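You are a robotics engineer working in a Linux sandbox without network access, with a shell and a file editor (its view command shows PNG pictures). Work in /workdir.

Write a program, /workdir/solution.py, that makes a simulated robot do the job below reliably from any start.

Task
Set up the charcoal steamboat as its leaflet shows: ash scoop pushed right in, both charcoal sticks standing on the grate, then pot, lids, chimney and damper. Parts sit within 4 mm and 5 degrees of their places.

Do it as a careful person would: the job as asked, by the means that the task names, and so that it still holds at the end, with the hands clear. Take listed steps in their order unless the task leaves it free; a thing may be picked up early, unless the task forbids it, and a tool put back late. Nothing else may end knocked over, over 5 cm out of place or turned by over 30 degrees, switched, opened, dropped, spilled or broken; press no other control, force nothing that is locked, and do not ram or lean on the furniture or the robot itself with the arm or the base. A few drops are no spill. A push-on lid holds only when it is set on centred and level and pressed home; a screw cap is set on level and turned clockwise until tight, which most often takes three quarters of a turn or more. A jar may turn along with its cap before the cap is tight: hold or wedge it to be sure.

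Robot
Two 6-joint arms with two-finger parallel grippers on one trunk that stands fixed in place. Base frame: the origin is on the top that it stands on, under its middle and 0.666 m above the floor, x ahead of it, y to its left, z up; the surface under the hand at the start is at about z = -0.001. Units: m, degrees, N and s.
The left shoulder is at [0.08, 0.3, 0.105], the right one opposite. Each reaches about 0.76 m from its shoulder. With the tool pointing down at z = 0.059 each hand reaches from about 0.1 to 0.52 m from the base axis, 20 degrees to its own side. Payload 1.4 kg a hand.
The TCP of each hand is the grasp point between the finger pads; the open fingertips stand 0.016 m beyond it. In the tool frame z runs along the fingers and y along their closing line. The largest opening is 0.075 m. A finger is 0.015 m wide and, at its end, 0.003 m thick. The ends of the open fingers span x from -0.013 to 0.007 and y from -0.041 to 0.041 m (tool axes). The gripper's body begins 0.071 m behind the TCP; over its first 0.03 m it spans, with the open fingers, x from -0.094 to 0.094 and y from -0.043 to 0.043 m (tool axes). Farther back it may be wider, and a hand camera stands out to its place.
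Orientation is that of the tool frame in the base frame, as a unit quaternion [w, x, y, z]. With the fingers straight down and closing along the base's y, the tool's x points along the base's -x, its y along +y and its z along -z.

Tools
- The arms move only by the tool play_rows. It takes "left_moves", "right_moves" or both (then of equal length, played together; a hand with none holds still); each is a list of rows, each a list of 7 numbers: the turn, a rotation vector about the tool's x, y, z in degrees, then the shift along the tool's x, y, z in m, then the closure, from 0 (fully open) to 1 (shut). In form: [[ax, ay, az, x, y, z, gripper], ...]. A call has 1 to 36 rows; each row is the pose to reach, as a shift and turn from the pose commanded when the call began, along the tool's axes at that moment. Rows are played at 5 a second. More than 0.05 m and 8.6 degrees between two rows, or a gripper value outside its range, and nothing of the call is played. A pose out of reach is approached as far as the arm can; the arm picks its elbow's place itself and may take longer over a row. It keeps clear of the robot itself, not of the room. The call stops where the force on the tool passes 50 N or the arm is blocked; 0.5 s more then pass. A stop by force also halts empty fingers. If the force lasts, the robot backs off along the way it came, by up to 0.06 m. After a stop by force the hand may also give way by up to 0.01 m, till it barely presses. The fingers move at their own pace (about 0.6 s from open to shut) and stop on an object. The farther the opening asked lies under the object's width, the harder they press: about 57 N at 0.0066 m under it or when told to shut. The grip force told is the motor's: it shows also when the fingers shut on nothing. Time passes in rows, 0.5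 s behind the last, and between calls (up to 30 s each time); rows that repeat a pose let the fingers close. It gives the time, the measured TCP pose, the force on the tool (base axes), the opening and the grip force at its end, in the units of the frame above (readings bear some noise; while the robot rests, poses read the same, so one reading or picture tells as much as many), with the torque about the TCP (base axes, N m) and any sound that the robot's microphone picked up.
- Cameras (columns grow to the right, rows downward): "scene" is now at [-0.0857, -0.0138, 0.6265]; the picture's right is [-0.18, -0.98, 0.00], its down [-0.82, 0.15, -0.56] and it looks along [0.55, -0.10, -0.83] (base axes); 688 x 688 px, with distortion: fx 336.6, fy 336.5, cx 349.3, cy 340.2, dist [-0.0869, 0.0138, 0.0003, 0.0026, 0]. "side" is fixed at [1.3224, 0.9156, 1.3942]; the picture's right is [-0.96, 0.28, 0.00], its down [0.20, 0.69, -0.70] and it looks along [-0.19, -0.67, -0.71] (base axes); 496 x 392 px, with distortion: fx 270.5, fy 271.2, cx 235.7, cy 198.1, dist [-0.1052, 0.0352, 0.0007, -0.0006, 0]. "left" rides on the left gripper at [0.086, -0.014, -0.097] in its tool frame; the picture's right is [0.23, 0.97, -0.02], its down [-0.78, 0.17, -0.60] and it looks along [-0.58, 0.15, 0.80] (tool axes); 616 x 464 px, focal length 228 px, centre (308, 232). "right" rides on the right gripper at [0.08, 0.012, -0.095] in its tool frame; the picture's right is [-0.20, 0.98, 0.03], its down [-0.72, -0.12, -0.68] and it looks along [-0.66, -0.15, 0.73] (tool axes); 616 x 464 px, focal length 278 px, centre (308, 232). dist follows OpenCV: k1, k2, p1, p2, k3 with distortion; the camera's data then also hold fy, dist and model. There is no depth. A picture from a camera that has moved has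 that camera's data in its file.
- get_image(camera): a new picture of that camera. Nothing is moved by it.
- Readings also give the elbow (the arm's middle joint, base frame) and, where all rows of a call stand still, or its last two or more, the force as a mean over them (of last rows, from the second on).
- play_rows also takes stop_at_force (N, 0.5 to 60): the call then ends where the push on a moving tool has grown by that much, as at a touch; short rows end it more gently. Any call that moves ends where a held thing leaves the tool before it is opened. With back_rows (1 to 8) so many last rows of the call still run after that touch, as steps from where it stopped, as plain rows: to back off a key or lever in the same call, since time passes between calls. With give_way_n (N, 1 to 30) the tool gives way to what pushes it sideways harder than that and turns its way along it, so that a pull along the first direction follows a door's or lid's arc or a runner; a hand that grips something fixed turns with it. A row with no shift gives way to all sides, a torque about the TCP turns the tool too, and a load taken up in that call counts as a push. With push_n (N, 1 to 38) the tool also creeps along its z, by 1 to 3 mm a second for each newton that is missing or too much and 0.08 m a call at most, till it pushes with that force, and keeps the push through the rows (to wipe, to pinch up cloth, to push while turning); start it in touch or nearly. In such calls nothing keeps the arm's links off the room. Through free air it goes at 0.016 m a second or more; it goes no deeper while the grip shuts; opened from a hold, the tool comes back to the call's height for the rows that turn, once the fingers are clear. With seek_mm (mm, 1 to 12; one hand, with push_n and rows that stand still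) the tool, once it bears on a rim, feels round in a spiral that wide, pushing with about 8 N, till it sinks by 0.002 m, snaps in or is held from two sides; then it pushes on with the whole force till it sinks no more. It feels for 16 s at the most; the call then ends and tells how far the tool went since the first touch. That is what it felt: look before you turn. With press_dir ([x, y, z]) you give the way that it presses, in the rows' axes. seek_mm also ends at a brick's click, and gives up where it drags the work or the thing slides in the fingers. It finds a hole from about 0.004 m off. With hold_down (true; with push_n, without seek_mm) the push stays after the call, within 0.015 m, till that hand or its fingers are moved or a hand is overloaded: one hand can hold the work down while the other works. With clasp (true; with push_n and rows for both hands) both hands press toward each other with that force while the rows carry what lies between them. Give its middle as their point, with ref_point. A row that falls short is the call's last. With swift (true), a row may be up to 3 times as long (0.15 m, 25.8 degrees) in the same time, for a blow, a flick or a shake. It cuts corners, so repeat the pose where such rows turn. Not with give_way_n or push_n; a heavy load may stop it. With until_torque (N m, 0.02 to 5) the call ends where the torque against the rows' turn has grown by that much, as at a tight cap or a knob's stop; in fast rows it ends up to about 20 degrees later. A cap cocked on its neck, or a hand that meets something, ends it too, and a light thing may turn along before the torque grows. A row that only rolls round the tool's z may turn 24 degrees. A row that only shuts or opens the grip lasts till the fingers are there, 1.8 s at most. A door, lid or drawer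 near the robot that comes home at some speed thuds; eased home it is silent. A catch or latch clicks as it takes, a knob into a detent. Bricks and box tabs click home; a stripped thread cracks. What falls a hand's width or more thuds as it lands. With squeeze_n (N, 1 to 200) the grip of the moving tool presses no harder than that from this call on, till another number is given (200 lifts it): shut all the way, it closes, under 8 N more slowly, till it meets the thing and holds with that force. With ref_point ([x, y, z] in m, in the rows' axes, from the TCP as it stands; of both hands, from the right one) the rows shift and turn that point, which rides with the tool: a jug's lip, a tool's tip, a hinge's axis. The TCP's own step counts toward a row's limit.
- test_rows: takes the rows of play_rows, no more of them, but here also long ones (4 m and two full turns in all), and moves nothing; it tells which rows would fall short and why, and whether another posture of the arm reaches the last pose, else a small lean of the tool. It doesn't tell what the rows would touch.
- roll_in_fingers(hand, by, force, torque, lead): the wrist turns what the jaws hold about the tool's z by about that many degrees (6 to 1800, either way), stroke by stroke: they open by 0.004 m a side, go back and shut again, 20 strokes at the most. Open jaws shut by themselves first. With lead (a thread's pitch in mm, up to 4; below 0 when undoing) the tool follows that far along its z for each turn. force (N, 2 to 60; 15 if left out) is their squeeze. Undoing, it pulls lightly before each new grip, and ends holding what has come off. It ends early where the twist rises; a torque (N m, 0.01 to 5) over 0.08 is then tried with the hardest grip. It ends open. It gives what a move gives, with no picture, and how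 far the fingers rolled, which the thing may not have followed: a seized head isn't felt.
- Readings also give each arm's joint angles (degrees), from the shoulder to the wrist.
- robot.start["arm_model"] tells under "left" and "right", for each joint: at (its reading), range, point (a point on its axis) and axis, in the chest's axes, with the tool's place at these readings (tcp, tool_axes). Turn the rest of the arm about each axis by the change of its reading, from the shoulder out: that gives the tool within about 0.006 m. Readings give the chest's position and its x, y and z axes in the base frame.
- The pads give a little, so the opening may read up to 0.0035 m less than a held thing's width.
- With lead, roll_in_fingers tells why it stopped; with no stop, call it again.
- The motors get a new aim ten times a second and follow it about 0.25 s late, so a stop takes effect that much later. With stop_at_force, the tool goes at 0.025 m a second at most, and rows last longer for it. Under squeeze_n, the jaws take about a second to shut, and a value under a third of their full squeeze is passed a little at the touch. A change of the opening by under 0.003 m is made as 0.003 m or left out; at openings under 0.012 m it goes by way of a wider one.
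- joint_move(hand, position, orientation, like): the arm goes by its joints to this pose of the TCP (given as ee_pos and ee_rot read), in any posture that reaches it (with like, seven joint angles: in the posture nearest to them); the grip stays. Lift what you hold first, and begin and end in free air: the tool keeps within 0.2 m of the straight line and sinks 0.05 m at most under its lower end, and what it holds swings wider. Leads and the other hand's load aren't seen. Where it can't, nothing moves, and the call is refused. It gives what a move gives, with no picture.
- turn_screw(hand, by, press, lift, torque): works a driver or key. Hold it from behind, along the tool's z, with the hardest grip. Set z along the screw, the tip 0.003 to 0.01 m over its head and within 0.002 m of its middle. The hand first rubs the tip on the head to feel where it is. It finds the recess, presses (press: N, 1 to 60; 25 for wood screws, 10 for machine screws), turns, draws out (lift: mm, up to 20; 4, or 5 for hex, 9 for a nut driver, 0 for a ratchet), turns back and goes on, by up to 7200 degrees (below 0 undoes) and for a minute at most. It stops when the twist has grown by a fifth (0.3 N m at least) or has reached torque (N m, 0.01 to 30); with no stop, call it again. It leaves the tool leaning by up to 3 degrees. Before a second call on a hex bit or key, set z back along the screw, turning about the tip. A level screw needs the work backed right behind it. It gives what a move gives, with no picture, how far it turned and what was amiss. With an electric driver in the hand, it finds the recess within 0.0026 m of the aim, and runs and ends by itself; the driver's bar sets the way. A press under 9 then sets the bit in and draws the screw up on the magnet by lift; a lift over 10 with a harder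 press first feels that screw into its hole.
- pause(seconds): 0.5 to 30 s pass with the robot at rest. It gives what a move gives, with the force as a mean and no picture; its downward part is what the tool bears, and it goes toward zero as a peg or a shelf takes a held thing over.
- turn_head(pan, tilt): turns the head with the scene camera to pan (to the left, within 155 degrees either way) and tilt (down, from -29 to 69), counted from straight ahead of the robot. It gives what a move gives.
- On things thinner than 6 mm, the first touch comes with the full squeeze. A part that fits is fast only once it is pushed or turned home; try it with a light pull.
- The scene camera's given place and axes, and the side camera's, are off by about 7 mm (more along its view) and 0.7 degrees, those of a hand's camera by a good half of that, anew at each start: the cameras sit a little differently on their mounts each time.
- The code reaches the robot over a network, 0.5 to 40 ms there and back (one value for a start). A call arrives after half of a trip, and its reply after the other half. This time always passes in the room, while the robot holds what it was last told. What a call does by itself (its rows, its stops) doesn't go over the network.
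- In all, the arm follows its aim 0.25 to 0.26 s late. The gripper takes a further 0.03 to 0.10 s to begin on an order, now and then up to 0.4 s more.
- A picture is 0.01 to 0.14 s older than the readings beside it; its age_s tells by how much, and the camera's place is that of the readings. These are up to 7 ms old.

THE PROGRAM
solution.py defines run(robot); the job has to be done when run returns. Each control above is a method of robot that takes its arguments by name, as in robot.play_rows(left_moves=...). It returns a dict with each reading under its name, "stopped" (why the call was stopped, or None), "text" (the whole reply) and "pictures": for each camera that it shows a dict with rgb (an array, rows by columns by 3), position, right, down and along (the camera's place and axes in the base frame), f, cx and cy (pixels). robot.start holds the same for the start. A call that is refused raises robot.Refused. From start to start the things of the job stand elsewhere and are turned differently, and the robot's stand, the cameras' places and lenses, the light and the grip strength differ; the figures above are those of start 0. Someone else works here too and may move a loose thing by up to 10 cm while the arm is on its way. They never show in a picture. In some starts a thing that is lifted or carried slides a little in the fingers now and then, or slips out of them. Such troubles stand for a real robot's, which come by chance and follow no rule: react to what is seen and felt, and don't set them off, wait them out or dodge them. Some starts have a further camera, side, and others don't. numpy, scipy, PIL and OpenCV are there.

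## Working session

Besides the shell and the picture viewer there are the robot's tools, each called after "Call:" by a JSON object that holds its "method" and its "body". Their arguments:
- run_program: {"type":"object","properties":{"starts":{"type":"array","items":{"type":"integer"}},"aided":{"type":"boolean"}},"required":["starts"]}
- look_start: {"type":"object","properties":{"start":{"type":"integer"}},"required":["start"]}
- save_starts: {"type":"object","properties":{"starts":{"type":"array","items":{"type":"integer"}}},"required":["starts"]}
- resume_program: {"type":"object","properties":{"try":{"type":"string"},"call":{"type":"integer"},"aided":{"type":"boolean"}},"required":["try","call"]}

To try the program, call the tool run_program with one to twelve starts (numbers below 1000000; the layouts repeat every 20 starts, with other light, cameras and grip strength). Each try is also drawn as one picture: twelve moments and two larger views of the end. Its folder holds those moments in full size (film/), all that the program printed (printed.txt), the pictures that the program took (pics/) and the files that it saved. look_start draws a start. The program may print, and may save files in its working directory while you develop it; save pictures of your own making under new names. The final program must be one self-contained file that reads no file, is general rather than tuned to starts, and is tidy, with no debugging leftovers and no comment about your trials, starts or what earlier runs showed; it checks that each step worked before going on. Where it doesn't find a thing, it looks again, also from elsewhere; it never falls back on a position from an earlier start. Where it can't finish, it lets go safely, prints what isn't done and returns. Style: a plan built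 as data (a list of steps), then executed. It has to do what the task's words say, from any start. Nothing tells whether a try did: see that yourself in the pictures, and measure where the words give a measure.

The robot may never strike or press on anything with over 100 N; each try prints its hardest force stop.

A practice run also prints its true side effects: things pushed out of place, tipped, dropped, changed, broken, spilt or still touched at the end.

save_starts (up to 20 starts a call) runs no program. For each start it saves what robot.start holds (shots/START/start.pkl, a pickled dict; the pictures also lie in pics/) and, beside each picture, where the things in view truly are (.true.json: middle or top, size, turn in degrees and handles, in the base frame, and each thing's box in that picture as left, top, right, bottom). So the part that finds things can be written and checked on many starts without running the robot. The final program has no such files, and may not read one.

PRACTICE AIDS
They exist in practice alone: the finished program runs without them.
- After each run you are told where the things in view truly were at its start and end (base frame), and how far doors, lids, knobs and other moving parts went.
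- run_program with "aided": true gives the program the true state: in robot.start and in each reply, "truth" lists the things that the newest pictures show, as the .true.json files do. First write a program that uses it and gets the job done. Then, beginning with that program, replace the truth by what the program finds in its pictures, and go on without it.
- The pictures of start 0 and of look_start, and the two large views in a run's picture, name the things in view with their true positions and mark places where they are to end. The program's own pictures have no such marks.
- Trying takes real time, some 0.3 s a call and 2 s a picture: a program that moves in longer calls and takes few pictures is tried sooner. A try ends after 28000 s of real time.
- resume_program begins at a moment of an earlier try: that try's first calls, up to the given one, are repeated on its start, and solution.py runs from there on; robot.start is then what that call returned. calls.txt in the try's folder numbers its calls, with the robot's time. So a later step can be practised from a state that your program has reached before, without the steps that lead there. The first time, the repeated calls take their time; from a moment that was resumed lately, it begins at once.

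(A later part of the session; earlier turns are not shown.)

```bash
cd /workdir && cat src/a_geom.py src/b_solids.py src/c_parts.py
```

```text
import collections
import contextlib
import copy
import functools
import heapq
import itertools

import cv2
import numpy as np
from scipy.spatial import ConvexHull, KDTree
from scipy.spatial.transform import Rotation

MM = 1e-3
DEG = np.pi / 180
X, Y, Z = np.eye(3)
HANDS = ("left", "right")


# ---------------------------------------------------------------- poses

def turn(vector):
    return cv2.Rodrigues(np.asarray(vector, float))[0]


def turn_vector(R):
    return Rotation.from_matrix(R).as_rotvec()


def pose(R=np.eye(3), p=(0, 0, 0)):
    T = np.eye(4)
    T[:3, :3], T[:3, 3] = R, p
    return T


def flat_pose(p, yaw=0.0):
    return pose(turn(Z * yaw), p)


def inverse(T):
    return pose(T[:3, :3].T, -T[:3, :3].T @ T[:3, 3])


def shifted(T, by):
    return pose(p=by) @ T


def nudge(twist):
    return pose(turn(twist[3:]), twist[:3])


def twist_between(A, B):
    """Shift and turn from A to B, in A's axes."""
    D = inverse(A) @ B
    return np.r_[D[:3, 3], turn_vector(D[:3, :3])]


def screws(T):
    """Columns: how a small shift along, or turn about, each axis of T moves the world's origin."""
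    R = T[:3, :3]
    return np.block([[R, np.cross(T[:3, 3], R.T).T], [np.zeros((3, 3)), R]])


def apply(T, points):
    return np.asarray(points) @ T[:3, :3].T + T[:3, 3]


def norm(v):
    return np.sqrt(np.einsum("...i,...i", v, v))


def unit(v):
    return v / np.maximum(norm(v), 1e-12)[..., None]


def wrap(angle, period=2 * np.pi):
    return (angle + period / 2) % period - period / 2


def heading(v):
    return np.arctan2(v[1], v[0])


def yaw_of(T):
    return np.arctan2(T[1, 0] - T[0, 1], T[0, 0] + T[1, 1])


def tilt_of(T):
    return np.arccos(np.clip(T[2, 2], -1, 1))


def circle(radius, z, count, at=(0, 0), span=(0, 360)):
    a = (span[0] + (np.arange(count) + 0.5) / count * (span[1] - span[0])) * DEG
    return np.c_[at[0] + radius * np.cos(a), at[1] + radius * np.sin(a), np.full(count, z)]


def corners(xs, ys, zs):
    return np.array(list(itertools.product(xs, ys, zs)), float)


def in_batches(function, rows, size=5000):
    """Applies a function to many rows in little memory."""
    return np.concatenate([function(batch) for batch in np.array_split(rows, len(rows) // size + 1)])


# ---------------------------------------------------------------- solids

ANY, GREEN, BRASS, COPPER, WOOD, BLACK, STEEL = range(7)


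class Lathe:
    """Solid of revolution. The profile lists (r, z, material of the next stretch) in mm,
    anticlockwise. With `cut`, only the side y < -cut is kept."""

    def __init__(self, profile, at=(0, 0), cut=None):
        profile = np.array(profile, float)
        self.a = profile[:, :2] * MM
        self.b = np.roll(self.a, -1, 0)
        self.material = profile[:, 2].astype(int)
        self.normal = unit((self.b - self.a)[:, ::-1] * [1, -1])
        self.offset = (self.normal * self.a).sum(1)
        self.at = np.r_[at, 0] * MM
        self.cut = None if cut is None else cut * MM

    def cast(self, eye, rays):
        """Distance along each ray to the surface, and the material met."""
        o = eye - self.at
        (nr, nz), run = self.normal.T, self.b - self.a
        dx, dy, dz = rays.T[:, :, None]
        u, v = self.offset - nz * o[2], -nz * dz
        qa = nr ** 2 * (dx * dx + dy * dy) - v * v
        qb = nr ** 2 * (o[0] * dx + o[1] * dy) - u * v
        disc = qb * qb - qa * (nr ** 2 * (o[0] ** 2 + o[1] ** 2) - u * u)
        root = np.sqrt(np.maximum(disc, 0)) * (nr != 0)
        t = (np.array([root, -root]) - qb) / np.where(np.abs(qa) < 1e-14, 1e-14, qa)
        y = o[1] + t * dy
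        r, z = np.hypot(o[0] + t * dx, y) - self.a[:, 0], o[2] + t * dz - self.a[:, 1]
        along = (r * run[:, 0] + z * run[:, 1]) / (run ** 2).sum(1)
        hit = (t > 0) & (along >= 0) & (along <= 1) & (np.abs(r * nr + z * nz) < 1e-6)
        if self.cut is not None:
            hit &= y < -self.cut
        t = np.where(hit, t, np.inf).min(0)
        return t.min(1), self.material[t.argmin(1)]

    def distance(self, points):
        p = points - self.at
        rz, run = np.c_[norm(p[:, :2]), p[:, 2]][:, None] - self.a, self.b - self.a
        along = np.clip((rz * run).sum(2) / (run ** 2).sum(1), 0, 1)
        gap = norm(rz - along[..., None] * run).min(1)
        return gap if self.cut is None else np.hypot(gap, np.maximum(p[:, 1] + self.cut, 0))

    def edges(self, eye, step):
        """Rows of point, tangent, outward direction and material along the outlines
        and the changes of material that an eye may see."""
        o = eye - self.at
        before = np.roll(np.arange(len(self.a)), 1)
        counts = np.where(self.a[:, 0] > 0, np.maximum(2 * np.pi * self.a[:, 0] / step, 12), 0).astype(int)
        i = np.repeat(np.arange(len(counts)), counts)
        angle = np.concatenate([np.linspace(0, 2 * np.pi, n, endpoint=False) for n in counts])
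        out = np.c_[np.cos(angle), np.sin(angle), 0 * angle]
        local = np.c_[out @ o, np.full(len(i), o[2])]
        n0, n1 = self.normal[before[i]], self.normal[i]
        m0, m1 = self.material[before[i]], self.material[i]
        front0, front1 = ((n * (local - self.a[i])).sum(1) > 0 for n in (n0, n1))
        outline = (front0 != front1) & (n0[:, 0] * n1[:, 1] > n0[:, 1] * n1[:, 0])
        side = np.where(outline[:, None], n0 + n1, self.b[i] - self.a[i])
        rows = [np.c_[out * self.a[i, :1] + Z * self.a[i, 1:], np.cross(Z, out),
                      out * side[:, :1] + Z * side[:, 1:], np.where(front0, m0, m1)
                      ][outline | (front0 & front1 & (m0 != m1))]]
        for a, b, (nr, nz), offset, material in zip(self.a, self.b, self.normal, self.offset, self.material):
            count = int(np.hypot(*(b - a)) / step + 0.5)
            reach, needed = nr * np.hypot(o[0], o[1]), offset - nz * o[2]
            if count and a[0] + b[0] > 0 and abs(needed) < abs(reach):
                rz = a + (b - a) * (np.arange(count)[:, None] + 0.5) / count
                for angle in heading(o) + np.arccos(needed / reach) * np.array([1, -1]):
                    frame = np.array([[np.cos(angle), np.sin(angle), 0], Z])
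                    rest = np.r_[(b - a) @ frame, np.array([nr, nz]) @ frame, material]
                    rows.append(np.c_[rz @ frame, np.tile(rest, (count, 1))])
        rows = np.vstack(rows)
        if self.cut is not None:
            radii = np.arange(self.a[:, 0].min() + step / 2, self.a[:, 0].max() - step / 4, step)
            levels = [self.a[:, 1].max(), self.a[:, 1].min()][:1 + (o[1] > -self.cut)]
            cut = corners(np.r_[radii, -radii], [-self.cut], levels)
            rest = np.tile(np.r_[X, Y, self.material[0]], (len(cut), 1))
            rows = np.vstack([rows[rows[:, 1] < -self.cut], np.c_[cut, rest]])
        rows[:, :3] += self.at
        return rows


class Hull:
    """Convex solid round the given points (mm)."""

    def __init__(self, points, material):
        self.points, self.material = np.array(points, float) * MM, material
        hull = ConvexHull(self.points)
        self.planes = np.unique(hull.equations.round(7), axis=0)
        ends, sides = [], []
        for face, others in enumerate(hull.neighbors):
            for k, other in enumerate(others):
                if face < other and hull.equations[face, :3] @ hull.equations[other, :3] < 0.99999:
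                    ends.append(self.points[np.delete(hull.simplices[face], k)])
                    sides.append(hull.equations[[face, other]])
        self.ends, self.sides = np.array(ends), np.array(sides)

    def cast(self, eye, rays):
        slope = rays @ self.planes[:, :3].T
        t = -(self.planes @ np.r_[eye, 1]) / np.where(slope == 0, 1e-12, slope)
        enter, leave = np.where(slope < 0, t, 0).max(1), np.where(slope < 0, np.inf, t).min(1)
        return np.where((enter < leave) & (enter > 0), enter, np.inf), np.full(len(rays), self.material)

    def distance(self, points):
        return (points @ self.planes[:, :3].T + self.planes[:, 3]).max(1)

    def edges(self, eye, step):
        front, normals = self.sides @ np.r_[eye, 1] > 0, self.sides[..., :3]
        crease = front.all(1) & ((normals[:, 0] * normals[:, 1]).sum(1) < 0.1)
        shown = crease | (front[:, 0] != front[:, 1])
        return along_lines(self.ends[shown], normals[shown].sum(1), self.material, step)


class Marks:
    """Straight creases (pairs of points, mm) that show on a surface but hide nothing."""

    def __init__(self, lines):
        self.ends = np.array(lines, float) * MM

    def cast(self, eye, rays):
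        return np.full(len(rays), np.inf), np.full(len(rays), ANY)

    def distance(self, points):
        return np.full(len(points), np.inf)

    def edges(self, eye, step):
        return along_lines(self.ends, np.zeros((len(self.ends), 3)), ANY, step)


def along_lines(ends, outward, material, step):
    run = ends[:, 1] - ends[:, 0]
    counts = (norm(run) / step + 0.5).astype(int)
    i = np.repeat(np.arange(len(counts)), counts)
    part = (np.arange(len(i)) - (np.cumsum(counts) - counts)[i] + 0.5) / counts[i]
    return np.c_[ends[i, 0] + run[i] * part[:, None], run[i], outward[i], np.full(len(i), material)]


def rod(a, b, radius, material):
    axis = unit(np.subtract(b, a, dtype=float))
    across = unit(np.cross(axis, Z if abs(axis[2]) < 0.9 else X))
    ring = circle(radius, 0, 8) @ np.array([across, np.cross(axis, across), axis])
    return Hull(np.vstack([ring + a, ring + b]), material)


def chamfered_box(half_width, ys, zs, chamfer, material):
    xs, inset = np.array([-half_width, half_width]), np.array([chamfer, -chamfer])
    return Hull(np.vstack([corners(xs, ys + inset, zs), corners(xs + inset, ys, zs)]), material)


# ---------------------------------------------------------------- the parts' shapes (mm, before scaling)

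# Bearings count within one period of the part, as it lies when turned by `lie` (a rotation vector in degrees).
Hold = collections.namedtuple("Hold", "centre width bearings cost lie", defaults=((0, 15), 0, 0 * X))
# A part can lie turned about the axis by the first angle. Let go at one of the others, it settles at the last.
Rest = collections.namedtuple("Rest", "axis angles period", defaults=[360])


class Shape:
    """A kind of part: its solids, after how many degrees about z it looks the same (0: round),
    a spot in it and the colour by which it is found, where it can be held, how it can lie other than upright,
    whether it is the same upside down, and the height and radius of a floor in it."""

    def __init__(self, solids, period, spot, colour, holds=(), rests=(), reversible=False, floor=None):
        self.solids, self.period, self.spot, self.colour = solids, period * DEG, np.array(spot) * MM, colour
        self.rests = [([pose(turn(rest.axis * angle * DEG)) for angle in rest.angles], rest.period * DEG)
                      for rest in (Rest(X, [0], period), *rests)]
        self.holds, self.reversible, self.floor = holds, reversible, floor
        self.points = np.unique(np.vstack([solid.edges(eye, 8 * MM)[:, :3] for solid in solids
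                                           for eye in (Z, -Z, X, -X)]).round(5), axis=0)
        self.low, self.high = self.points.min(0), self.points.max(0)
        self.middle = (self.low + self.high) / 2
        self.radius = norm(self.points - self.middle).max() + 4 * MM
        self.sparse = self.points[np.unique((self.points * 8 / self.radius).round(), axis=0, return_index=True)[1]]

    def cast(self, eye, rays):
        depth, material = np.full(len(rays), np.inf), np.full(len(rays), ANY)
        near = np.flatnonzero(norm(np.cross(unit(rays), eye - self.middle)) < self.radius)
        for solid in self.solids if len(near) else ():
            t, met = solid.cast(eye, rays[near])
            first = t < depth[near]
            depth[near[first]], material[near[first]] = t[first], met[first]
        return depth, material

    def distance(self, points):
        gap = norm(np.maximum(np.maximum(self.low - points, points - self.high), 0))
        near = gap < 0.08
        if near.any():
            gap[near] = np.min([solid.distance(points[near]) for solid in self.solids], axis=0)
        return gap


def knob(z, at=(0, 0)):
    outline = (0, 0), (5.5, 0), (5.5, 4), (10.4, 8.7), (10.4, 20.3), (8, 23), (0, 23)
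    return Lathe([(r, z + up, WOOD) for r, up in outline], at)


def of(material, *outline):
    return [(r, z, material) for r, z in outline]


BOARD = Shape([Hull(corners((-355, 355), (-160, 160), (-11.3, 0)), GREEN)], 180, (0, 0, 0), GREEN)
STAND = Shape(
    [Lathe(of(BRASS, (0, 0), (82, 0), (84.7, 2), (84.7, 9.1), (82, 11.8), (50.1, 11.8), (50.1, 72.2), (48.2, 74.3),
              (45.3, 74.3), (45.3, 44.7), (34.8, 44.7), (34.8, 38), (45, 38), (45, 11.8), (0, 11.8))),
     Marks([[(x, -45.2, 12), (x, -45.2, 34)] for x in (-21.8, 21.8)]),
     Hull(corners((-23, 23), (22.2, 24.9), (11, 23.3)), BRASS)]
    + [Hull(corners((21.5 * s, 23.3 * s), (-38, 22.2), (11, 19.5)), BRASS) for s in (1, -1)],
    360, (0, 0, 30), BRASS, floor=(11.8, 85))
SCOOP = Shape(
    [chamfered_box(18.8, (-12.1, 60.4), (0.4, 17.7), 2, STEEL),
     chamfered_box(8.4, (-60.6, -40.4), (1.4, 26), 1.5, WOOD),
     Hull(corners((-3.8, 3.8), (-40.4, -12.1), (7.7, 9.2)), STEEL)],
    360, (0, -50.5, 16), WOOD,
    [Hold((0, -50.5, 15), 16.8, (90, 270)), Hold((0, -50.5, 20.5), 20.2, (0, 180), 0.3),
     Hold((0, -50.5, 11), 16.8, (90, 270), 1, -175 * X)]
    + [Hold((0, -50.5, 13.7), 24.6, (90, 270), 1, 90 * axis) for axis in (Y, -Y)],
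    [Rest(-X, (175, 70, 60, 48, 0))] + [Rest(axis, (90, 50, 38, 22, 0)) for axis in (Y, -Y)])
GRATE = Shape(
    [Lathe(of(BLACK, (0, 0), (42.6, 0), (42.6, 5.5), (5.7, 5.5), (5.7, 46.3), (0, 46.3))),
     Marks([[(-x, s * y, 5.5), (x, s * y, 5.5)]
            for s in (1, -1) for x, y in ((30, 15.1), (30, 19.7), (22, 27.7), (22, 32.3))])],
    180, (0, 0, 5), BLACK, [Hold((0, 0, 29), 11.4, range(0, 180, 15)), Hold((0, -31, 2.7), 5.5, (0, 180), 1, -90 * X)],
    [Rest(-X, (132, 58, 48, 38, 0))], floor=(5.5, 42))
STICK = Shape([Hull(np.vstack([circle(14.3, z, 6) for z in (0, 42.8)]), BLACK)], 60, (0, 0, 21.4), BLACK,
              [Hold((0, 0, 28), 24.8, [30]), Hold((0, 0, 31), 28.6, [0], 0.8), Hold((0, 0, 36), 28.6, [0], 2.2),
               Hold((0, 0, 21.4), 42.8, [90], 0.5, 90 * Y)],
              [Rest(Y, (90, 16, 0), 180)], reversible=True)
POT = Shape(
    [Lathe(of(COPPER, (0, 8.3), (52, 8.3), (52, 0), (56, 0), (56, 8.3))
           + of(BRASS, (80.2, 8.3), (94.5, 57), (102.4, 60.2), (103.1, 71), (100.5, 71))
           + of(COPPER, (100.4, 67.2), (100.4, 61.7), (91.2, 61.7), (77, 13), (46.8, 13), (46.8, 34.4), (36.6, 58),
                (42.5, 59), (43, 61.9), (34.8, 61.9))
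           + of(BRASS, (22.6, 88), (27.8, 89.5), (27.8, 91.5))
           + of(COPPER, (22.9, 91.5), (22.9, 110), (19.7, 110.4), (19.5, 70), (0, 70)))]
    + [rod((s * 120.2, y, 50.5), end, 3.2, BRASS) for s in (1, -1)
       for y, end in ((19.5, (s * 120.2, -19.5, 50.5)), (19.5, (s * 92, 20.7, 47.5)), (-19.5, (s * 92, -20.7, 47.5)))],
    180, (0, 0, 60), COPPER, [Hold((0, 0, 104), 45.8, range(0, 180, 15))], floor=(13, 85))
LID = Shape([Lathe(of(COPPER, (37.4, 0), (97.3, 0), (97.3, 3.3), (37.4, 3.3)), cut=1.5), knob(3.3, (0, -63.7))],
            360, (0, -63.7, 3), COPPER,
            [Hold((0, -63.7, 18), 20.8, range(0, 360, 15)), Hold((0, -86, 1.6), 3.3, (0, 180), 1, -90 * X),
             Hold((0, -67.3, 1.6), 59.9, (0, 180), 3, -180 * X)],
            [Rest(-X, (154, 62, 50, 38, 0))], floor=(3.3, 97))
CHIMNEY = Shape([Lathe(of(BRASS, (24, 0), (26.7, 0), (26.7, 24.9), (21.4, 57.3), (21.4, 70), (22.1, 71.5),
                          (22.1, 73.5), (18.8, 73.5), (18.5, 57), (24, 24)))],
                0, (0, 0, 35), BRASS,
                [Hold((0, 0, 64), 43.5), Hold((0, 0, 64), 43.5, (0, 180), 1, 95 * Y),
                 Hold((0, 0, 10), 53.4, [0], 1, 180 * Y)],
                [Rest(Y, (95, 20, 10, 0)), Rest(Y, (180, 135, 115, 95), 0)])
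DAMPER = Shape([Lathe(of(COPPER, (0, 0), (16, 0), (16, 9.7), (23.9, 9.7), (23.9, 11.9), (0, 11.9))), knob(12.2)],
               0, (0, 0, 26), WOOD,
               [Hold((0, 0, 26.7), 20.8), Hold((0, 0, 27.5), 20.8, (0, 180), 2, 123 * Y),
                Hold((0, 0, 10.8), 47.8, (0, 180), 3, 123 * Y)],
               [Rest(Y, (123, 62, 52, 42, 0))])
```

```bash
cd /workdir && cat src/d_arm.py src/e_vision.py
```

```text
# ---------------------------------------------------------------- the arms' build

SIDE = {"left": 1, "right": -1}
BASE = {hand: pose(p=(0.06, 0.3 * side, 0.105)) for hand, side in SIDE.items()}
LINKS = np.array([[0, 0, 0], [20, 0, 0], [0, 0, 264], [245, 0, 60], [0, 0, -74], [0, 0, 0]]) * MM
AXES = np.array([Z, Y, Y, Y, X, Z])
LIMITS = np.array([[-148, -88, -63, -178, -88, -118], [148, 118, 85, -2, 88, 118]]) * DEG
DOWN = np.diag([-1.0, 1, -1])
FLANGE = pose(DOWN, (-0.044, 0, -0.1662))
FULL_OPENING = 0.075
# The mast and the arms' feet as upright rounded boxes: middle (x, y), half sides, radius, top.
POSTS = np.array([(0, 0, 0, 0, 35, 700), (0, 0, 0, 0, 55, 90)]
                 + [(60, y, *box) for y in (300, -300) for box in ((0, 0, 42, 60), (22, 85, 15, 48))]) * MM
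FOOT_PLATE = np.array([0.05, 0.112])


def other(hand):
    return HANDS[1 - HANDS.index(hand)]


def mirrored(hand, q):
    """The left arm's joint pose, for either arm."""
    return q * np.array([SIDE[hand], 1, 1, 1, SIDE[hand], SIDE[hand]])


def chain(base, q):
    """Frames of the six joints and of the tool, for one or many joint poses."""
    q = np.asarray(q)
    steps = np.tile(np.eye(4), q.shape + (1, 1))
    steps[..., :3, :3] = Rotation.from_rotvec((q[..., None] * AXES).reshape(-1, 3)).as_matrix().reshape(*q.shape, 3, 3)
    steps[..., :3, 3] = LINKS
    return np.array(list(itertools.accumulate([base, *np.moveaxis(steps, -3, 0), FLANGE], np.matmul))[1:])


def joints_for(base, tools):
    """Joint angles for one or many tool poses; they pass the limits where it is out of reach."""
    W = inverse(base) @ tools @ inverse(FLANGE)
    swing = np.arctan2(W[..., 1, 3], W[..., 0, 3])
    c, s = np.cos(swing)[..., None], np.sin(swing)[..., None]
    out, across, up = c * W[..., 0, :] + s * W[..., 1, :], c * W[..., 1, :] - s * W[..., 0, :], W[..., 2, :]
    pitch = np.arctan2(out[..., 2], up[..., 2])
    r = out[..., 3] - LINKS[1, 0] - LINKS[4, 2] * np.sin(pitch)
    z = up[..., 3] - LINKS[4, 2] * np.cos(pitch)
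    a, b, d = norm(LINKS[2]), norm(LINKS[3]), np.hypot(r, z)
    shoulder = np.arctan2(r, z) - np.arccos(np.clip((a * a + d * d - b * b) / (2 * a * d), -1, 1))
    elbow = np.arcsin(np.clip((a * a + b * b - d * d) / (2 * a * b), -1, 1)) + heading(LINKS[3, ::2])
    lean, roll = -np.arcsin(np.clip(across[..., 2], -1, 1)), np.arctan2(across[..., 0], across[..., 1])
    return np.stack([swing, shoulder, elbow, pitch - shoulder - elbow, lean, roll], -1)


def slack(q):
    """Least distance of any joint from its limit."""
    return np.minimum(q - LIMITS[0], LIMITS[1] - q).min(-1)


def tool_axes(bearing, tilt):
    """Fingers closing level and pointing down, tipped toward the bearing by the tilt."""
    return turn(Z * bearing) @ turn(-Y * tilt) @ DOWN


def both_fingers(points, opening):
    """Points of one finger (y counted from its pad) on either side of the tool."""
    return [(points + Y * opening / 2) * [1, side, 1] for side in (1, -1)]


def beads(a, b, radius):
    """Spheres (x, y, z, radius) along a line given in mm."""
    count = int(norm(np.subtract(b, a)) / (1.4 * radius) + 1.99)
    return np.c_[np.linspace(a, b, count), np.full(count, radius)] * MM


FINGER_OUTLINE = np.array([(6.7, 25.2, -55.3), (6.9, 7.3, -13.1), (6.8, 2.5, 13.9), (5.8, 0, 14.4),
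                           (-6.3, -0.6, 11.2), (-50.2, 2.2, -36.9)]) * MM
FINGER_WAIST = corners((6.9, -28.4), (1, 7.3), [-13.1]) * MM
FINGER_PIECES = [np.vstack([FINGER_WAIST, corners((6.5, -6.3), (-0.5, 2.5), [14]) * MM]),
                 np.vstack([FINGER_WAIST, corners((7, -70), (3.5, 25.5), (-55, -75)) * MM])]
PALM = corners((12, -60), (-62, 62), (-60, -110)) * MM
FINGER_BEADS = np.vstack([beads((6.8 - r, y + r, z), (far + r, y + r, z), r) for z, far, y, r in (
    (14, -8, 0, 1.7), (11, -11, 0, 1.8), (7, -15, 0, 2), (2, -19, 0.2, 2.3), (-4, -24, 0.5, 2.8),
    (-11, -30, 0.8, 3.4), (-19, -37, 1, 4.6), (-29, -52, 1.5, 6.6), (-41, -78, 2, 9), (-57, -102, 2, 12))])
LINK_BEADS = {
    1: beads((0, 0, 70), (0, 0, 264), 45),
    2: np.vstack([beads((0, 0, 60), (245, 0, 60), 42)]),
    3: beads((0, 0, -30), (65, 0, -74), 34),
    6: np.vstack([beads((-44, 0, -105), (-44, 0, -170), 33), beads((-15, 0, -120), (55, 0, -115), 14)]
                 + [beads((-2, y, -76), (-85, y, -76), 15) for y in (-38, -13, 13, 38)])}


def hand_beads(hand, opening):
    fingers = np.c_[np.vstack(both_fingers(FINGER_BEADS[:, :3], opening)), np.tile(FINGER_BEADS[:, 3], 2)]
    camera = np.array([83, -16 * SIDE[hand], -106, 17]) * MM
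    return np.vstack([fingers, LINK_BEADS[6], camera])


def moved_beads(poses, spheres):
    """The spheres at one or many poses."""
    moved = np.c_[spheres[:, :3], np.ones(len(spheres))] @ np.swapaxes(poses, -1, -2)
    moved[..., 3] = spheres[:, 3]
    return moved


def post_gap(points):
    beside = norm(np.maximum(np.abs(points[..., None, :2] - POSTS[:, :2]) - POSTS[:, 2:4], 0)) - POSTS[:, 4]
    return np.maximum(beside, points[..., 2:] - POSTS[:, 5]).min(-1)


def shoulder_gap(base, q, spheres):
    """For each joint pose, how near its row of spheres comes to that arm's shoulder and upper arm."""
    x, y, z = np.moveaxis(spheres[..., :3] - base[:3, 3], -1, 0)
    c, s = np.cos(q[..., None]), np.sin(q[..., None])
    out, across = x * c[..., 0, :] + y * s[..., 0, :] - LINKS[1, 0], y * c[..., 0, :] - x * s[..., 0, :]
    along = np.clip(out * s[..., 1, :] + z * c[..., 1, :], 0, LINKS[2, 2])
    radial = np.hypot(out - along * s[..., 1, :], z - along * c[..., 1, :])
    return (np.hypot(np.maximum(radial - 0.034, 0), np.maximum(np.abs(across) - 0.035, 0)) - spheres[..., 3]).min(-1)


# ---------------------------------------------------------------- pictures

def ramp(value, zero, one):
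    return np.clip((value - zero) / (one - zero), 0, 1)


def likeness(rgb):
    """How much each pixel looks like each material, from 0 to 1."""
    hue, saturation, value = cv2.split(cv2.cvtColor(rgb / np.float32(255), cv2.COLOR_RGB2HSV))
    hue, chroma = np.where(hue > 300, hue - 360, hue), saturation * value
    coloured = ramp(chroma, 0.03, 0.09) * ramp(saturation, 0.15, 0.3)

    def hues(a, b, c, d):
        return ramp(hue, a, b) * ramp(hue, d, c)

    return np.dstack([np.ones_like(hue),
                      coloured * hues(100, 120, 170, 185),
                      coloured * hues(28, 36, 85, 105),
                      coloured * hues(2, 9, 31, 40),
                      ramp(saturation, 0.1, 0.25) * hues(-20, -5, 40, 60) * ramp(value, 0.75, 0.5),
                      ramp(value, 0.6, 0.35) * ramp(chroma, 0.13, 0.06),
                      np.maximum(ramp(saturation, 0.4, 0.2), ramp(chroma, 0.06, 0.03))])


def pick_pixels(image, pixels):
    return cv2.remap(image, pixels.astype(np.float32), None, cv2.INTER_LINEAR, borderMode=cv2.BORDER_REPLICATE)


def grey_balance(images):
    """Gains that take the camera's colour cast out of the nearly grey pixels."""
    pixels = np.vstack([image[::8, ::8].reshape(-1, 3) for image in images])
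    pixels, gains = pixels[(pixels.min(1) > 50) & (pixels.max(1) < 235)], np.ones(3)
    for spread in (0.25, 0.18, 0.12):
        tint = pixels * gains / (pixels * gains).mean(1, keepdims=True)
        gains /= np.median(tint[np.ptp(tint, axis=1) < spread], axis=0)
    return gains.astype(np.float32)


class View:
    """A hand camera's picture, with the stance of both arms when it was taken."""

    def __init__(self, hand, picture, stances, gains):
        self.hand, self.stances, self.camera = hand, stances, None
        self.image = cv2.GaussianBlur(np.float32(picture["rgb"]), (0, 0), 0.6) * gains
        self.f, self.centre = picture["f"], np.array([picture["cx"], picture["cy"]]) - 0.5
        self.free = np.zeros(self.image.shape[:2], np.uint8)

    def local(self, points):
        return (points - self.camera[:3, 3]) @ self.camera[:3, :3]

    def project(self, points):
        p = self.local(points)
        return p[..., :2] / np.maximum(p[..., 2:], 5 * MM) * self.f + self.centre

    def rays(self, pixels):
        return unit(np.c_[(pixels - self.centre) / self.f, np.ones(len(pixels))] @ self.camera[:3, :3].T)

    def normals(self, points, tangents):
        return unit(self.project(points + unit(tangents) * 1e-4) - self.project(points))[:, ::-1] * [1, -1]

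    def shows(self, points):
        u, v = np.clip(self.project(points), 0, np.array(self.free.shape[::-1]) - 1).astype(int).T
        return (self.free[v, u] > 0) & (self.local(points)[:, 2] > 0.025)

    def blank(self, mask, points):
        if self.local(points)[:, 2].max() > 0.02:
            cv2.fillConvexPoly(mask, cv2.convexHull(self.project(points).astype(np.int32)), 0)

    def find_edges(self, pixels, normals, inner, outer, reach):
        """Along each normal: the offset of the best edge between the two materials, and how good it is."""
        half = 2 * int(np.ceil(reach.max())) + 6
        offsets, rows = np.arange(-half, half + 1) / 2, np.arange(len(pixels))
        line = pixels[:, None] + normals[:, None] * offsets[:, None]
        aside = normals[:, None, ::-1] * [1.5, -1.5]
        strips = [pick_pixels(self.image, line + k * aside) for k in (-1, 0, 1)]
        colours = sum(strips) / 3
        brightness = colours.mean(2) + 10
        contrast = norm(np.roll(colours, -1, 1) - np.roll(colours, 1, 1))
        like = likeness(colours)
        like_inner, like_outer = like[rows, :, inner], like[rows, :, outer]
        inside = np.maximum(np.roll(like_inner, 3, 1), np.roll(like_inner, 5, 1))
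        outside = np.roll(np.where(outer[:, None] == ANY, 1 - 0.8 * like_inner, like_outer), -4, 1)
        brighter = ramp(np.roll(brightness, -4, 1) / np.roll(brightness, 4, 1), 1.05, 1.35)
        outside = np.maximum(outside, brighter * ((inner == BLACK) & (outer == ANY))[:, None])
        straight = contrast ** 2 / (contrast ** 2 + norm(strips[0] - strips[2]) ** 2 + 1e-3)
        good = (0.15 + 0.85 * inside) * (0.15 + 0.85 * outside) * straight * contrast / (contrast + 0.1 * brightness)
        good *= (contrast >= np.roll(contrast, 1, 1)) & (contrast > np.roll(contrast, -1, 1)) & (contrast > 3)
        good *= np.abs(offsets) <= reach[:, None]
        k = np.clip((good * np.exp(-0.5 * (offsets / reach[:, None]) ** 2)).argmax(1), 1, 2 * half - 1)
        a, b, c = (contrast[rows, k + i] for i in (-1, 0, 1))
        return offsets[k] + np.clip((a - c) / (4 * (a - 2 * b + c) - 1e-6), -0.25, 0.25), good[rows, k]

    def edge_quality(self, line, reach):
        if not len(line.pixels):
            return np.zeros(0)
        gaps, good = self.find_edges(line.pixels, line.normals, line.inner, line.outer, np.full(len(line.pixels), reach))
        return good * np.exp(-0.5 * (gaps / reach) ** 2)


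def edge_field(image, faint):
    """For each pixel a complex number: its angle is twice the edge normal's, its size up to 1 for a clear edge."""
    dx, dy = (cv2.Sobel(np.log(image + 15), -1, *order) for order in ((1, 0), (0, 1)))
    xx, yy, xy = (product @ np.ones(3, np.float32) for product in (dx * dx, dy * dy, dx * dy))
    return (xx - yy + 2j * xy) / (xx + yy + faint)


class GroundPlan:
    """Several views laid over each other on level planes, as if seen from above."""
    CELL = 2 * MM
    cells = np.dstack(np.meshgrid(np.arange(-0.06, 0.72, CELL), np.arange(-0.6, 0.6, CELL), 0.0))

    def __init__(self, views, masks):
        self.views, self.masks, self.levels = views, masks, {}

    def edges(self, level):
        if level not in self.levels:
            self.levels[level] = self.merged(level * self.CELL, lambda image: edge_field(image, 0.6))
        return self.levels[level]

    def merged(self, z, feature):
        total, weights = None, np.full(self.cells.shape[:2], 0.1, np.float32)
        for view, mask in zip(self.views, self.masks):
            pixels = np.concatenate([np.float32(view.project(rows + Z * z)) for rows in np.array_split(self.cells, 20)])
            weight = cv2.erode(pick_pixels(mask, pixels), None)
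            x, y, width, height = cv2.boundingRect(weight)
            box = np.s_[y:y + max(height, 3), x:x + max(width, 3)]
            weight = weight[box] * np.float32(ramp(norm(self.cells[box] - view.camera[:3, 3]), 0.7, 0.25))
            seen = feature(pick_pixels(view.image, pixels[box])).reshape(weight.shape + (-1,))
            total = np.zeros(weights.shape + seen.shape[2:], seen.dtype) if total is None else total
            total[box] += seen * weight[..., None]
            weights[box] += weight
        return total / weights[..., None]

    def colours(self, z):
        return self.merged(z, likeness)

    def agreement(self, chosen, points, tangents):
        """For each chosen cell (flat index): how well edges at these offsets from it are borne out."""
        score = np.zeros(len(chosen), np.float32)
        for (x, y, z), tangent in zip(np.round(points / self.CELL).astype(int), tangents):
            met = self.edges(z).take(chosen + x + y * self.cells.shape[1], mode="clip")
            score -= (met * np.complex64(np.exp(-2j * heading(tangent)))).real
        return score / len(points)


def mount_from_fingers(views, mount):
    """Shifts the camera's place on the hand until the open fingers' outline lies on the pictures' edges."""
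    edges = sum(edge_field(view.image, 1.5) for view in views)
    edges = np.dstack([edges.real, edges.imag])
    view = views[0]
    view.camera = mount
    ends = np.vstack([np.stack([line[:-1], line[1:]], 1)
                      for line in both_fingers(FINGER_OUTLINE, view.stances[view.hand].opening)])
    rows = along_lines(ends, np.zeros((len(ends), 3)), BLACK, 2.5 * MM)
    nx, ny = view.normals(rows[:, :3], rows[:, 3:6]).T
    best = np.zeros(3)

    def scores(field, shifts):
        met = pick_pixels(field, view.project(rows[:, :3] - shifts[:, None]))
        return met[..., 0] @ (nx * nx - ny * ny) + met[..., 1] @ (2 * nx * ny)

    for span, step, blur in ((12, 1.0, 2.0), (1.5, 0.25, 0.7)):
        tried = best + corners(*[np.arange(-span, span + 0.01, step) * MM] * 3)
        best = tried[in_batches(functools.partial(scores, cv2.GaussianBlur(edges, (0, 0), blur)), tried, 500).argmax()]
    return shifted(mount, best)
```

```bash
cd /workdir && cat src/f_scene.py | head -240
```

```text
# ---------------------------------------------------------------- what is known about the scene

def spread(shift, tilt, yaw, rise=None):
    """Standard deviations of a pose, from mm and degrees."""
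    return np.r_[np.array([shift, shift, shift if rise is None else rise]) * MM, np.array([tilt, tilt, yaw]) * DEG]


class Belief:
    """Gaussian belief over all unknowns. `x` is tried out against the evidence, then kept or dropped."""

    def __init__(self):
        self.x, self.mean, self.cov, self.info = np.zeros(0), np.zeros(0), np.zeros((0, 0)), None

    def add(self, sigma):
        block = len(self.x) + np.arange(len(sigma))
        self.x, self.mean, self.cov = (np.pad(a, (0, len(sigma))) for a in (self.x, self.mean, self.cov))
        self.fade(block, 0, sigma)
        return block

    def fade(self, block, kept, sigma):
        """Keeps only a share of what is known about a block, and adds new doubt."""
        self.x[block] *= kept
        self.mean[block] *= kept
        self.cov[block] *= kept
        self.cov[:, block] *= kept
        self.cov[block, block] += np.square(sigma)

    def weigh(self, J, gaps, weights, reach):
        """Robust least squares of gaps = J @ change, together with what was known before."""
        prior, change = np.linalg.inv(self.cov), np.zeros(len(self.x))
        for share in (1, 0.7, 0.5, 0.4, 0.35, 0.35):
            weighted = J.T * (weights / (1 + ((gaps - J @ change) / (0.5 + share * reach)) ** 2) ** 2)
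            self.info = prior + weighted @ J
            change = np.linalg.solve(self.info, weighted @ gaps + prior @ (self.mean - self.x))
        self.x += change

    def drop(self, first):
        """Forgets the unknowns from this one on."""
        self.x, self.mean, self.cov = self.x[:first], self.mean[:first], self.cov[:first, :first]

    def keep(self):
        cov = np.linalg.inv(self.info)
        self.mean, self.cov = self.x.copy(), (cov + cov.T) / 2


Stance = collections.namedtuple("Stance", "joints opening play")
Outline = collections.namedtuple("Outline", "points pixels normals inner outer faint")
JOINT_PLAY = np.full(6, 0.17 * DEG)
SLIDE = np.r_[np.array([3, 0.6, 3]) * MM, np.array([1.2, 5, 1.2]) * DEG]
PUSHED = spread(6, 0.05, 1.5, 0.1)
NUDGED = spread(6, 0.1, 6, 0.2)
CREEP = np.r_[np.array([0.4, 0.2, 0.4]) * MM, np.array([0.5, 0.7, 0.5]) * DEG]


class ArmModel:
    """Where an arm and its camera truly are for given readings: the base, the joints' zeros and
    the camera's mount are off by unknown amounts, and the joints have some play."""

    def __init__(self, belief, hand, mount):
        self.belief, self.hand, self.mount, self.gains = belief, hand, mount, np.ones(3, np.float32)
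        self.base_error = belief.add(spread(9, 0.8, 0.5))
        self.zeros = belief.add(np.array([0.4, 0.8, 1.3, 3, 2.5, 2.5]) * DEG)
        self.mount_error = belief.add(spread(0.8, 0.35, 0.35))
        self.play = belief.add(JOINT_PLAY)

    @property
    def base(self):
        return shifted(BASE[self.hand], -7 * MM * Z) @ nudge(self.belief.x[self.base_error])

    def offsets(self, play):
        return self.belief.x[self.zeros] + self.belief.x[play]

    def frames(self, stance):
        return chain(self.base, stance.joints + self.offsets(stance.play))

    def joints(self, tools):
        """The readings at which the tool truly has these poses."""
        return joints_for(self.base, tools) - self.offsets(self.play)

    def screws(self, stance):
        frames, S = self.frames(stance), np.zeros((6, len(self.belief.x)))
        S[:, self.base_error] = screws(self.base)
        S[:, self.zeros] = S[:, stance.play] = np.array([screws(T)[:, 3:] @ a for T, a in zip(frames, AXES)]).T
        return S


class Body:
    """A part and what is believed about its pose: in the world, or in the tool frame of the hand that holds it.
    A part with a base moves along with that base. A suspect part may have been moved.
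    The world's z counts from the top of the board."""

    def __init__(self, belief, name, shape, size):
        self.belief, self.name, self.shape, self.size = belief, name, shape, size
        self.block, self.holder, self.base = belief.add(np.ones(6)), None, None
        self.known = self.suspect = False
        self.pivot = self.anchor = np.eye(4)

    @property
    def scale(self):
        return 1 + self.belief.x[self.size]

    @property
    def hinge(self):
        return self.base.pose @ self.pivot if self.base else self.pivot

    @property
    def pose(self):
        return self.hinge @ nudge(self.belief.x[self.block]) @ self.anchor

    @property
    def middle(self):
        return apply(self.pose, self.shape.middle * self.scale)

    @property
    def spheres(self):
        points = self.shape.sparse * self.scale
        return np.c_[points, np.full(len(points), 2 * MM)]

    def assume(self, T, sigma, holder=None, base=None):
        hinge = np.eye(4) if holder else pose(p=apply(T, self.shape.middle * self.scale))
        self.pivot, self.anchor = inverse(base.pose) @ hinge if base else hinge, inverse(hinge) @ T
        self.known, self.holder, self.base = True, holder, base
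        self.belief.fade(self.block, 0, sigma)

    def doubt(self, sigma):
        self.belief.fade(self.block, 1, sigma)

    def screws(self, frame):
        S = self.base.screws(frame) if self.base else np.zeros((6, len(self.belief.x)))
        S[:, self.block] = screws(frame @ self.hinge @ pose(p=self.belief.x[self.block[:3]]))
        return S

    def points(self, T):
        return apply(T, self.shape.points * self.scale)

    def local(self, T, points):
        return (points - T[:3, 3]) @ T[:3, :3] / self.scale

    def distance(self, T, points):
        return self.shape.distance(self.local(T, points)) * self.scale.min()

    def flips(self):
        """Poses in its own frame that leave the part as it is, end for end."""
        return [np.eye(4), pose(turn(X * np.pi), 2 * self.shape.middle * self.scale)][:1 + self.shape.reversible]

    def alike(self, T):
        """Poses that can't be told from T."""
        yaws = np.arange(0, 2 * np.pi - DEG, self.shape.period or 30 * DEG)
        return [T @ flat_pose(0 * Z, yaw) @ flip for flip in self.flips() for yaw in yaws]

    def nearest_rest(self, T):
        """The way of lying that is nearest to T, followed by those through which the part is righted."""
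        return max(([R @ alike for R in poses] for poses, _ in self.shape.rests for alike in self.alike(np.eye(4))),
                   key=lambda poses: poses[0][2, :3] @ T[2, :3])

    def lying(self, rest):
        """The rest pose at true size, with its middle over the origin and its underside at z = 0."""
        middle = apply(rest, self.shape.middle * self.scale)
        return shifted(rest, -np.r_[middle[:2], self.points(rest)[:, 2].min()])

    def tipping(self, rest, slant):
        """The move, in the part's own frame, that tips it over its edge from the rest to the slant."""
        before, after = self.points(self.lying(rest)), self.points(self.lying(slant))
        return inverse(self.lying(rest)) @ shifted(self.lying(slant), (before - after)[after[:, 2].argmin()] * [1, 1, 0])

    def level_edges(self, T):
        """Points and tangents of the level edges that show from above."""
        eye = self.local(T, T[:3, 3] + 2 * Z)
        rows = np.vstack([solid.edges(eye, self.shape.radius / 6) for solid in self.shape.solids])
        rows = rows[self.shape.cast(eye, unit(rows[:, :3] - eye))[0] > norm(rows[:, :3] - eye) - MM]
        points, tangents = apply(T, rows[:, :3] * self.scale), unit(rows[:, 3:6]) @ T[:3, :3].T
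        level = np.abs(tangents[:, 2]) < 0.7
        return points[level], tangents[level]


PARTS = {"stand": STAND, "pot": POT, "first lid": LID, "second lid": LID, "grate": GRATE, "scoop": SCOOP,
         "chimney": CHIMNEY, "damper": DAMPER, "first stick": STICK, "second stick": STICK}


class Scene:
    """Fits the parts' shapes, the arms' errors and the common sizes to the edges in the pictures."""

    def __init__(self, mounts):
        belief = self.belief = Belief()
        self.arms = {hand: ArmModel(belief, hand, mounts[hand]) for hand in HANDS}
        size = belief.add([0.06, 0.12])[[0, 0, 1]]
        self.parts = {name: Body(belief, name, shape, size) for name, shape in PARTS.items()}
        self.board = Body(belief, "board", BOARD, belief.add([0.1, 0.1, 0.1]))

    @property
    def bodies(self):
        return [body for body in (self.board, *self.parts.values()) if body.known]

    @property
    def table_height(self):
        return BOARD.low[2] * self.board.scale[2]

    def held(self, hand):
        return next((body for body in self.bodies if body.holder == hand), None)

    def beyond_board(self, points):
        """How far points lie outside the board, along its length and its depth."""
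        return (np.abs(self.board.local(self.board.pose, points)) - BOARD.high)[..., :2] * self.board.scale[:2]

    def pose_in(self, view, body):
        return self.arms[body.holder].frames(view.stances[body.holder])[6] @ body.pose if body.holder else body.pose

    def aim(self, view):
        """Sets the view's camera and blanks out the robot. Gives the camera's screws."""
        arm, stance = self.arms[view.hand], view.stances[view.hand]
        tool, S = arm.frames(stance)[6], arm.screws(stance)
        S[:, arm.mount_error] = screws(tool)
        view.camera = tool @ nudge(self.belief.x[arm.mount_error]) @ arm.mount
        view.free[1:-1, 1:-1] = 1
        for hand, stance in view.stances.items():
            frames = self.arms[hand].frames(stance)
            for piece in [PALM] + [p for piece in FINGER_PIECES for p in both_fingers(piece, stance.opening)]:
                view.blank(view.free, apply(frames[6], piece))
            for link in LINK_BEADS if hand != view.hand else (1,):
                spheres = moved_beads(frames[link], LINK_BEADS[link])
                depths = view.local(spheres[:, :3])[:, 2]
                for centre, depth, radius in zip(view.project(spheres[:, :3]), depths, spheres[:, 3]):
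                    if depth > 0.06:
                        cv2.circle(view.free, centre.astype(int).tolist(), int(view.f * radius / depth), 0, -1)
        view.free = cv2.erode(view.free, np.ones((7, 7), np.uint8))
        return S

    def cast(self, view, rays):
        depth, material = np.full(len(rays), np.inf), np.full(len(rays), ANY)
        for body in self.bodies:
            T = self.pose_in(view, body)
            t, met = body.shape.cast(body.local(T, view.camera[:3, 3]), rays @ T[:3, :3] / body.scale)
            depth, material = np.minimum(t, depth), np.where(t < depth, met, material)
        return depth, material

    def outline(self, view, body, solids=None):
        """Points on the edges of a body that the view should show, about five pixels apart."""
        T, eye = self.pose_in(view, body), view.camera[:3, 3]
```

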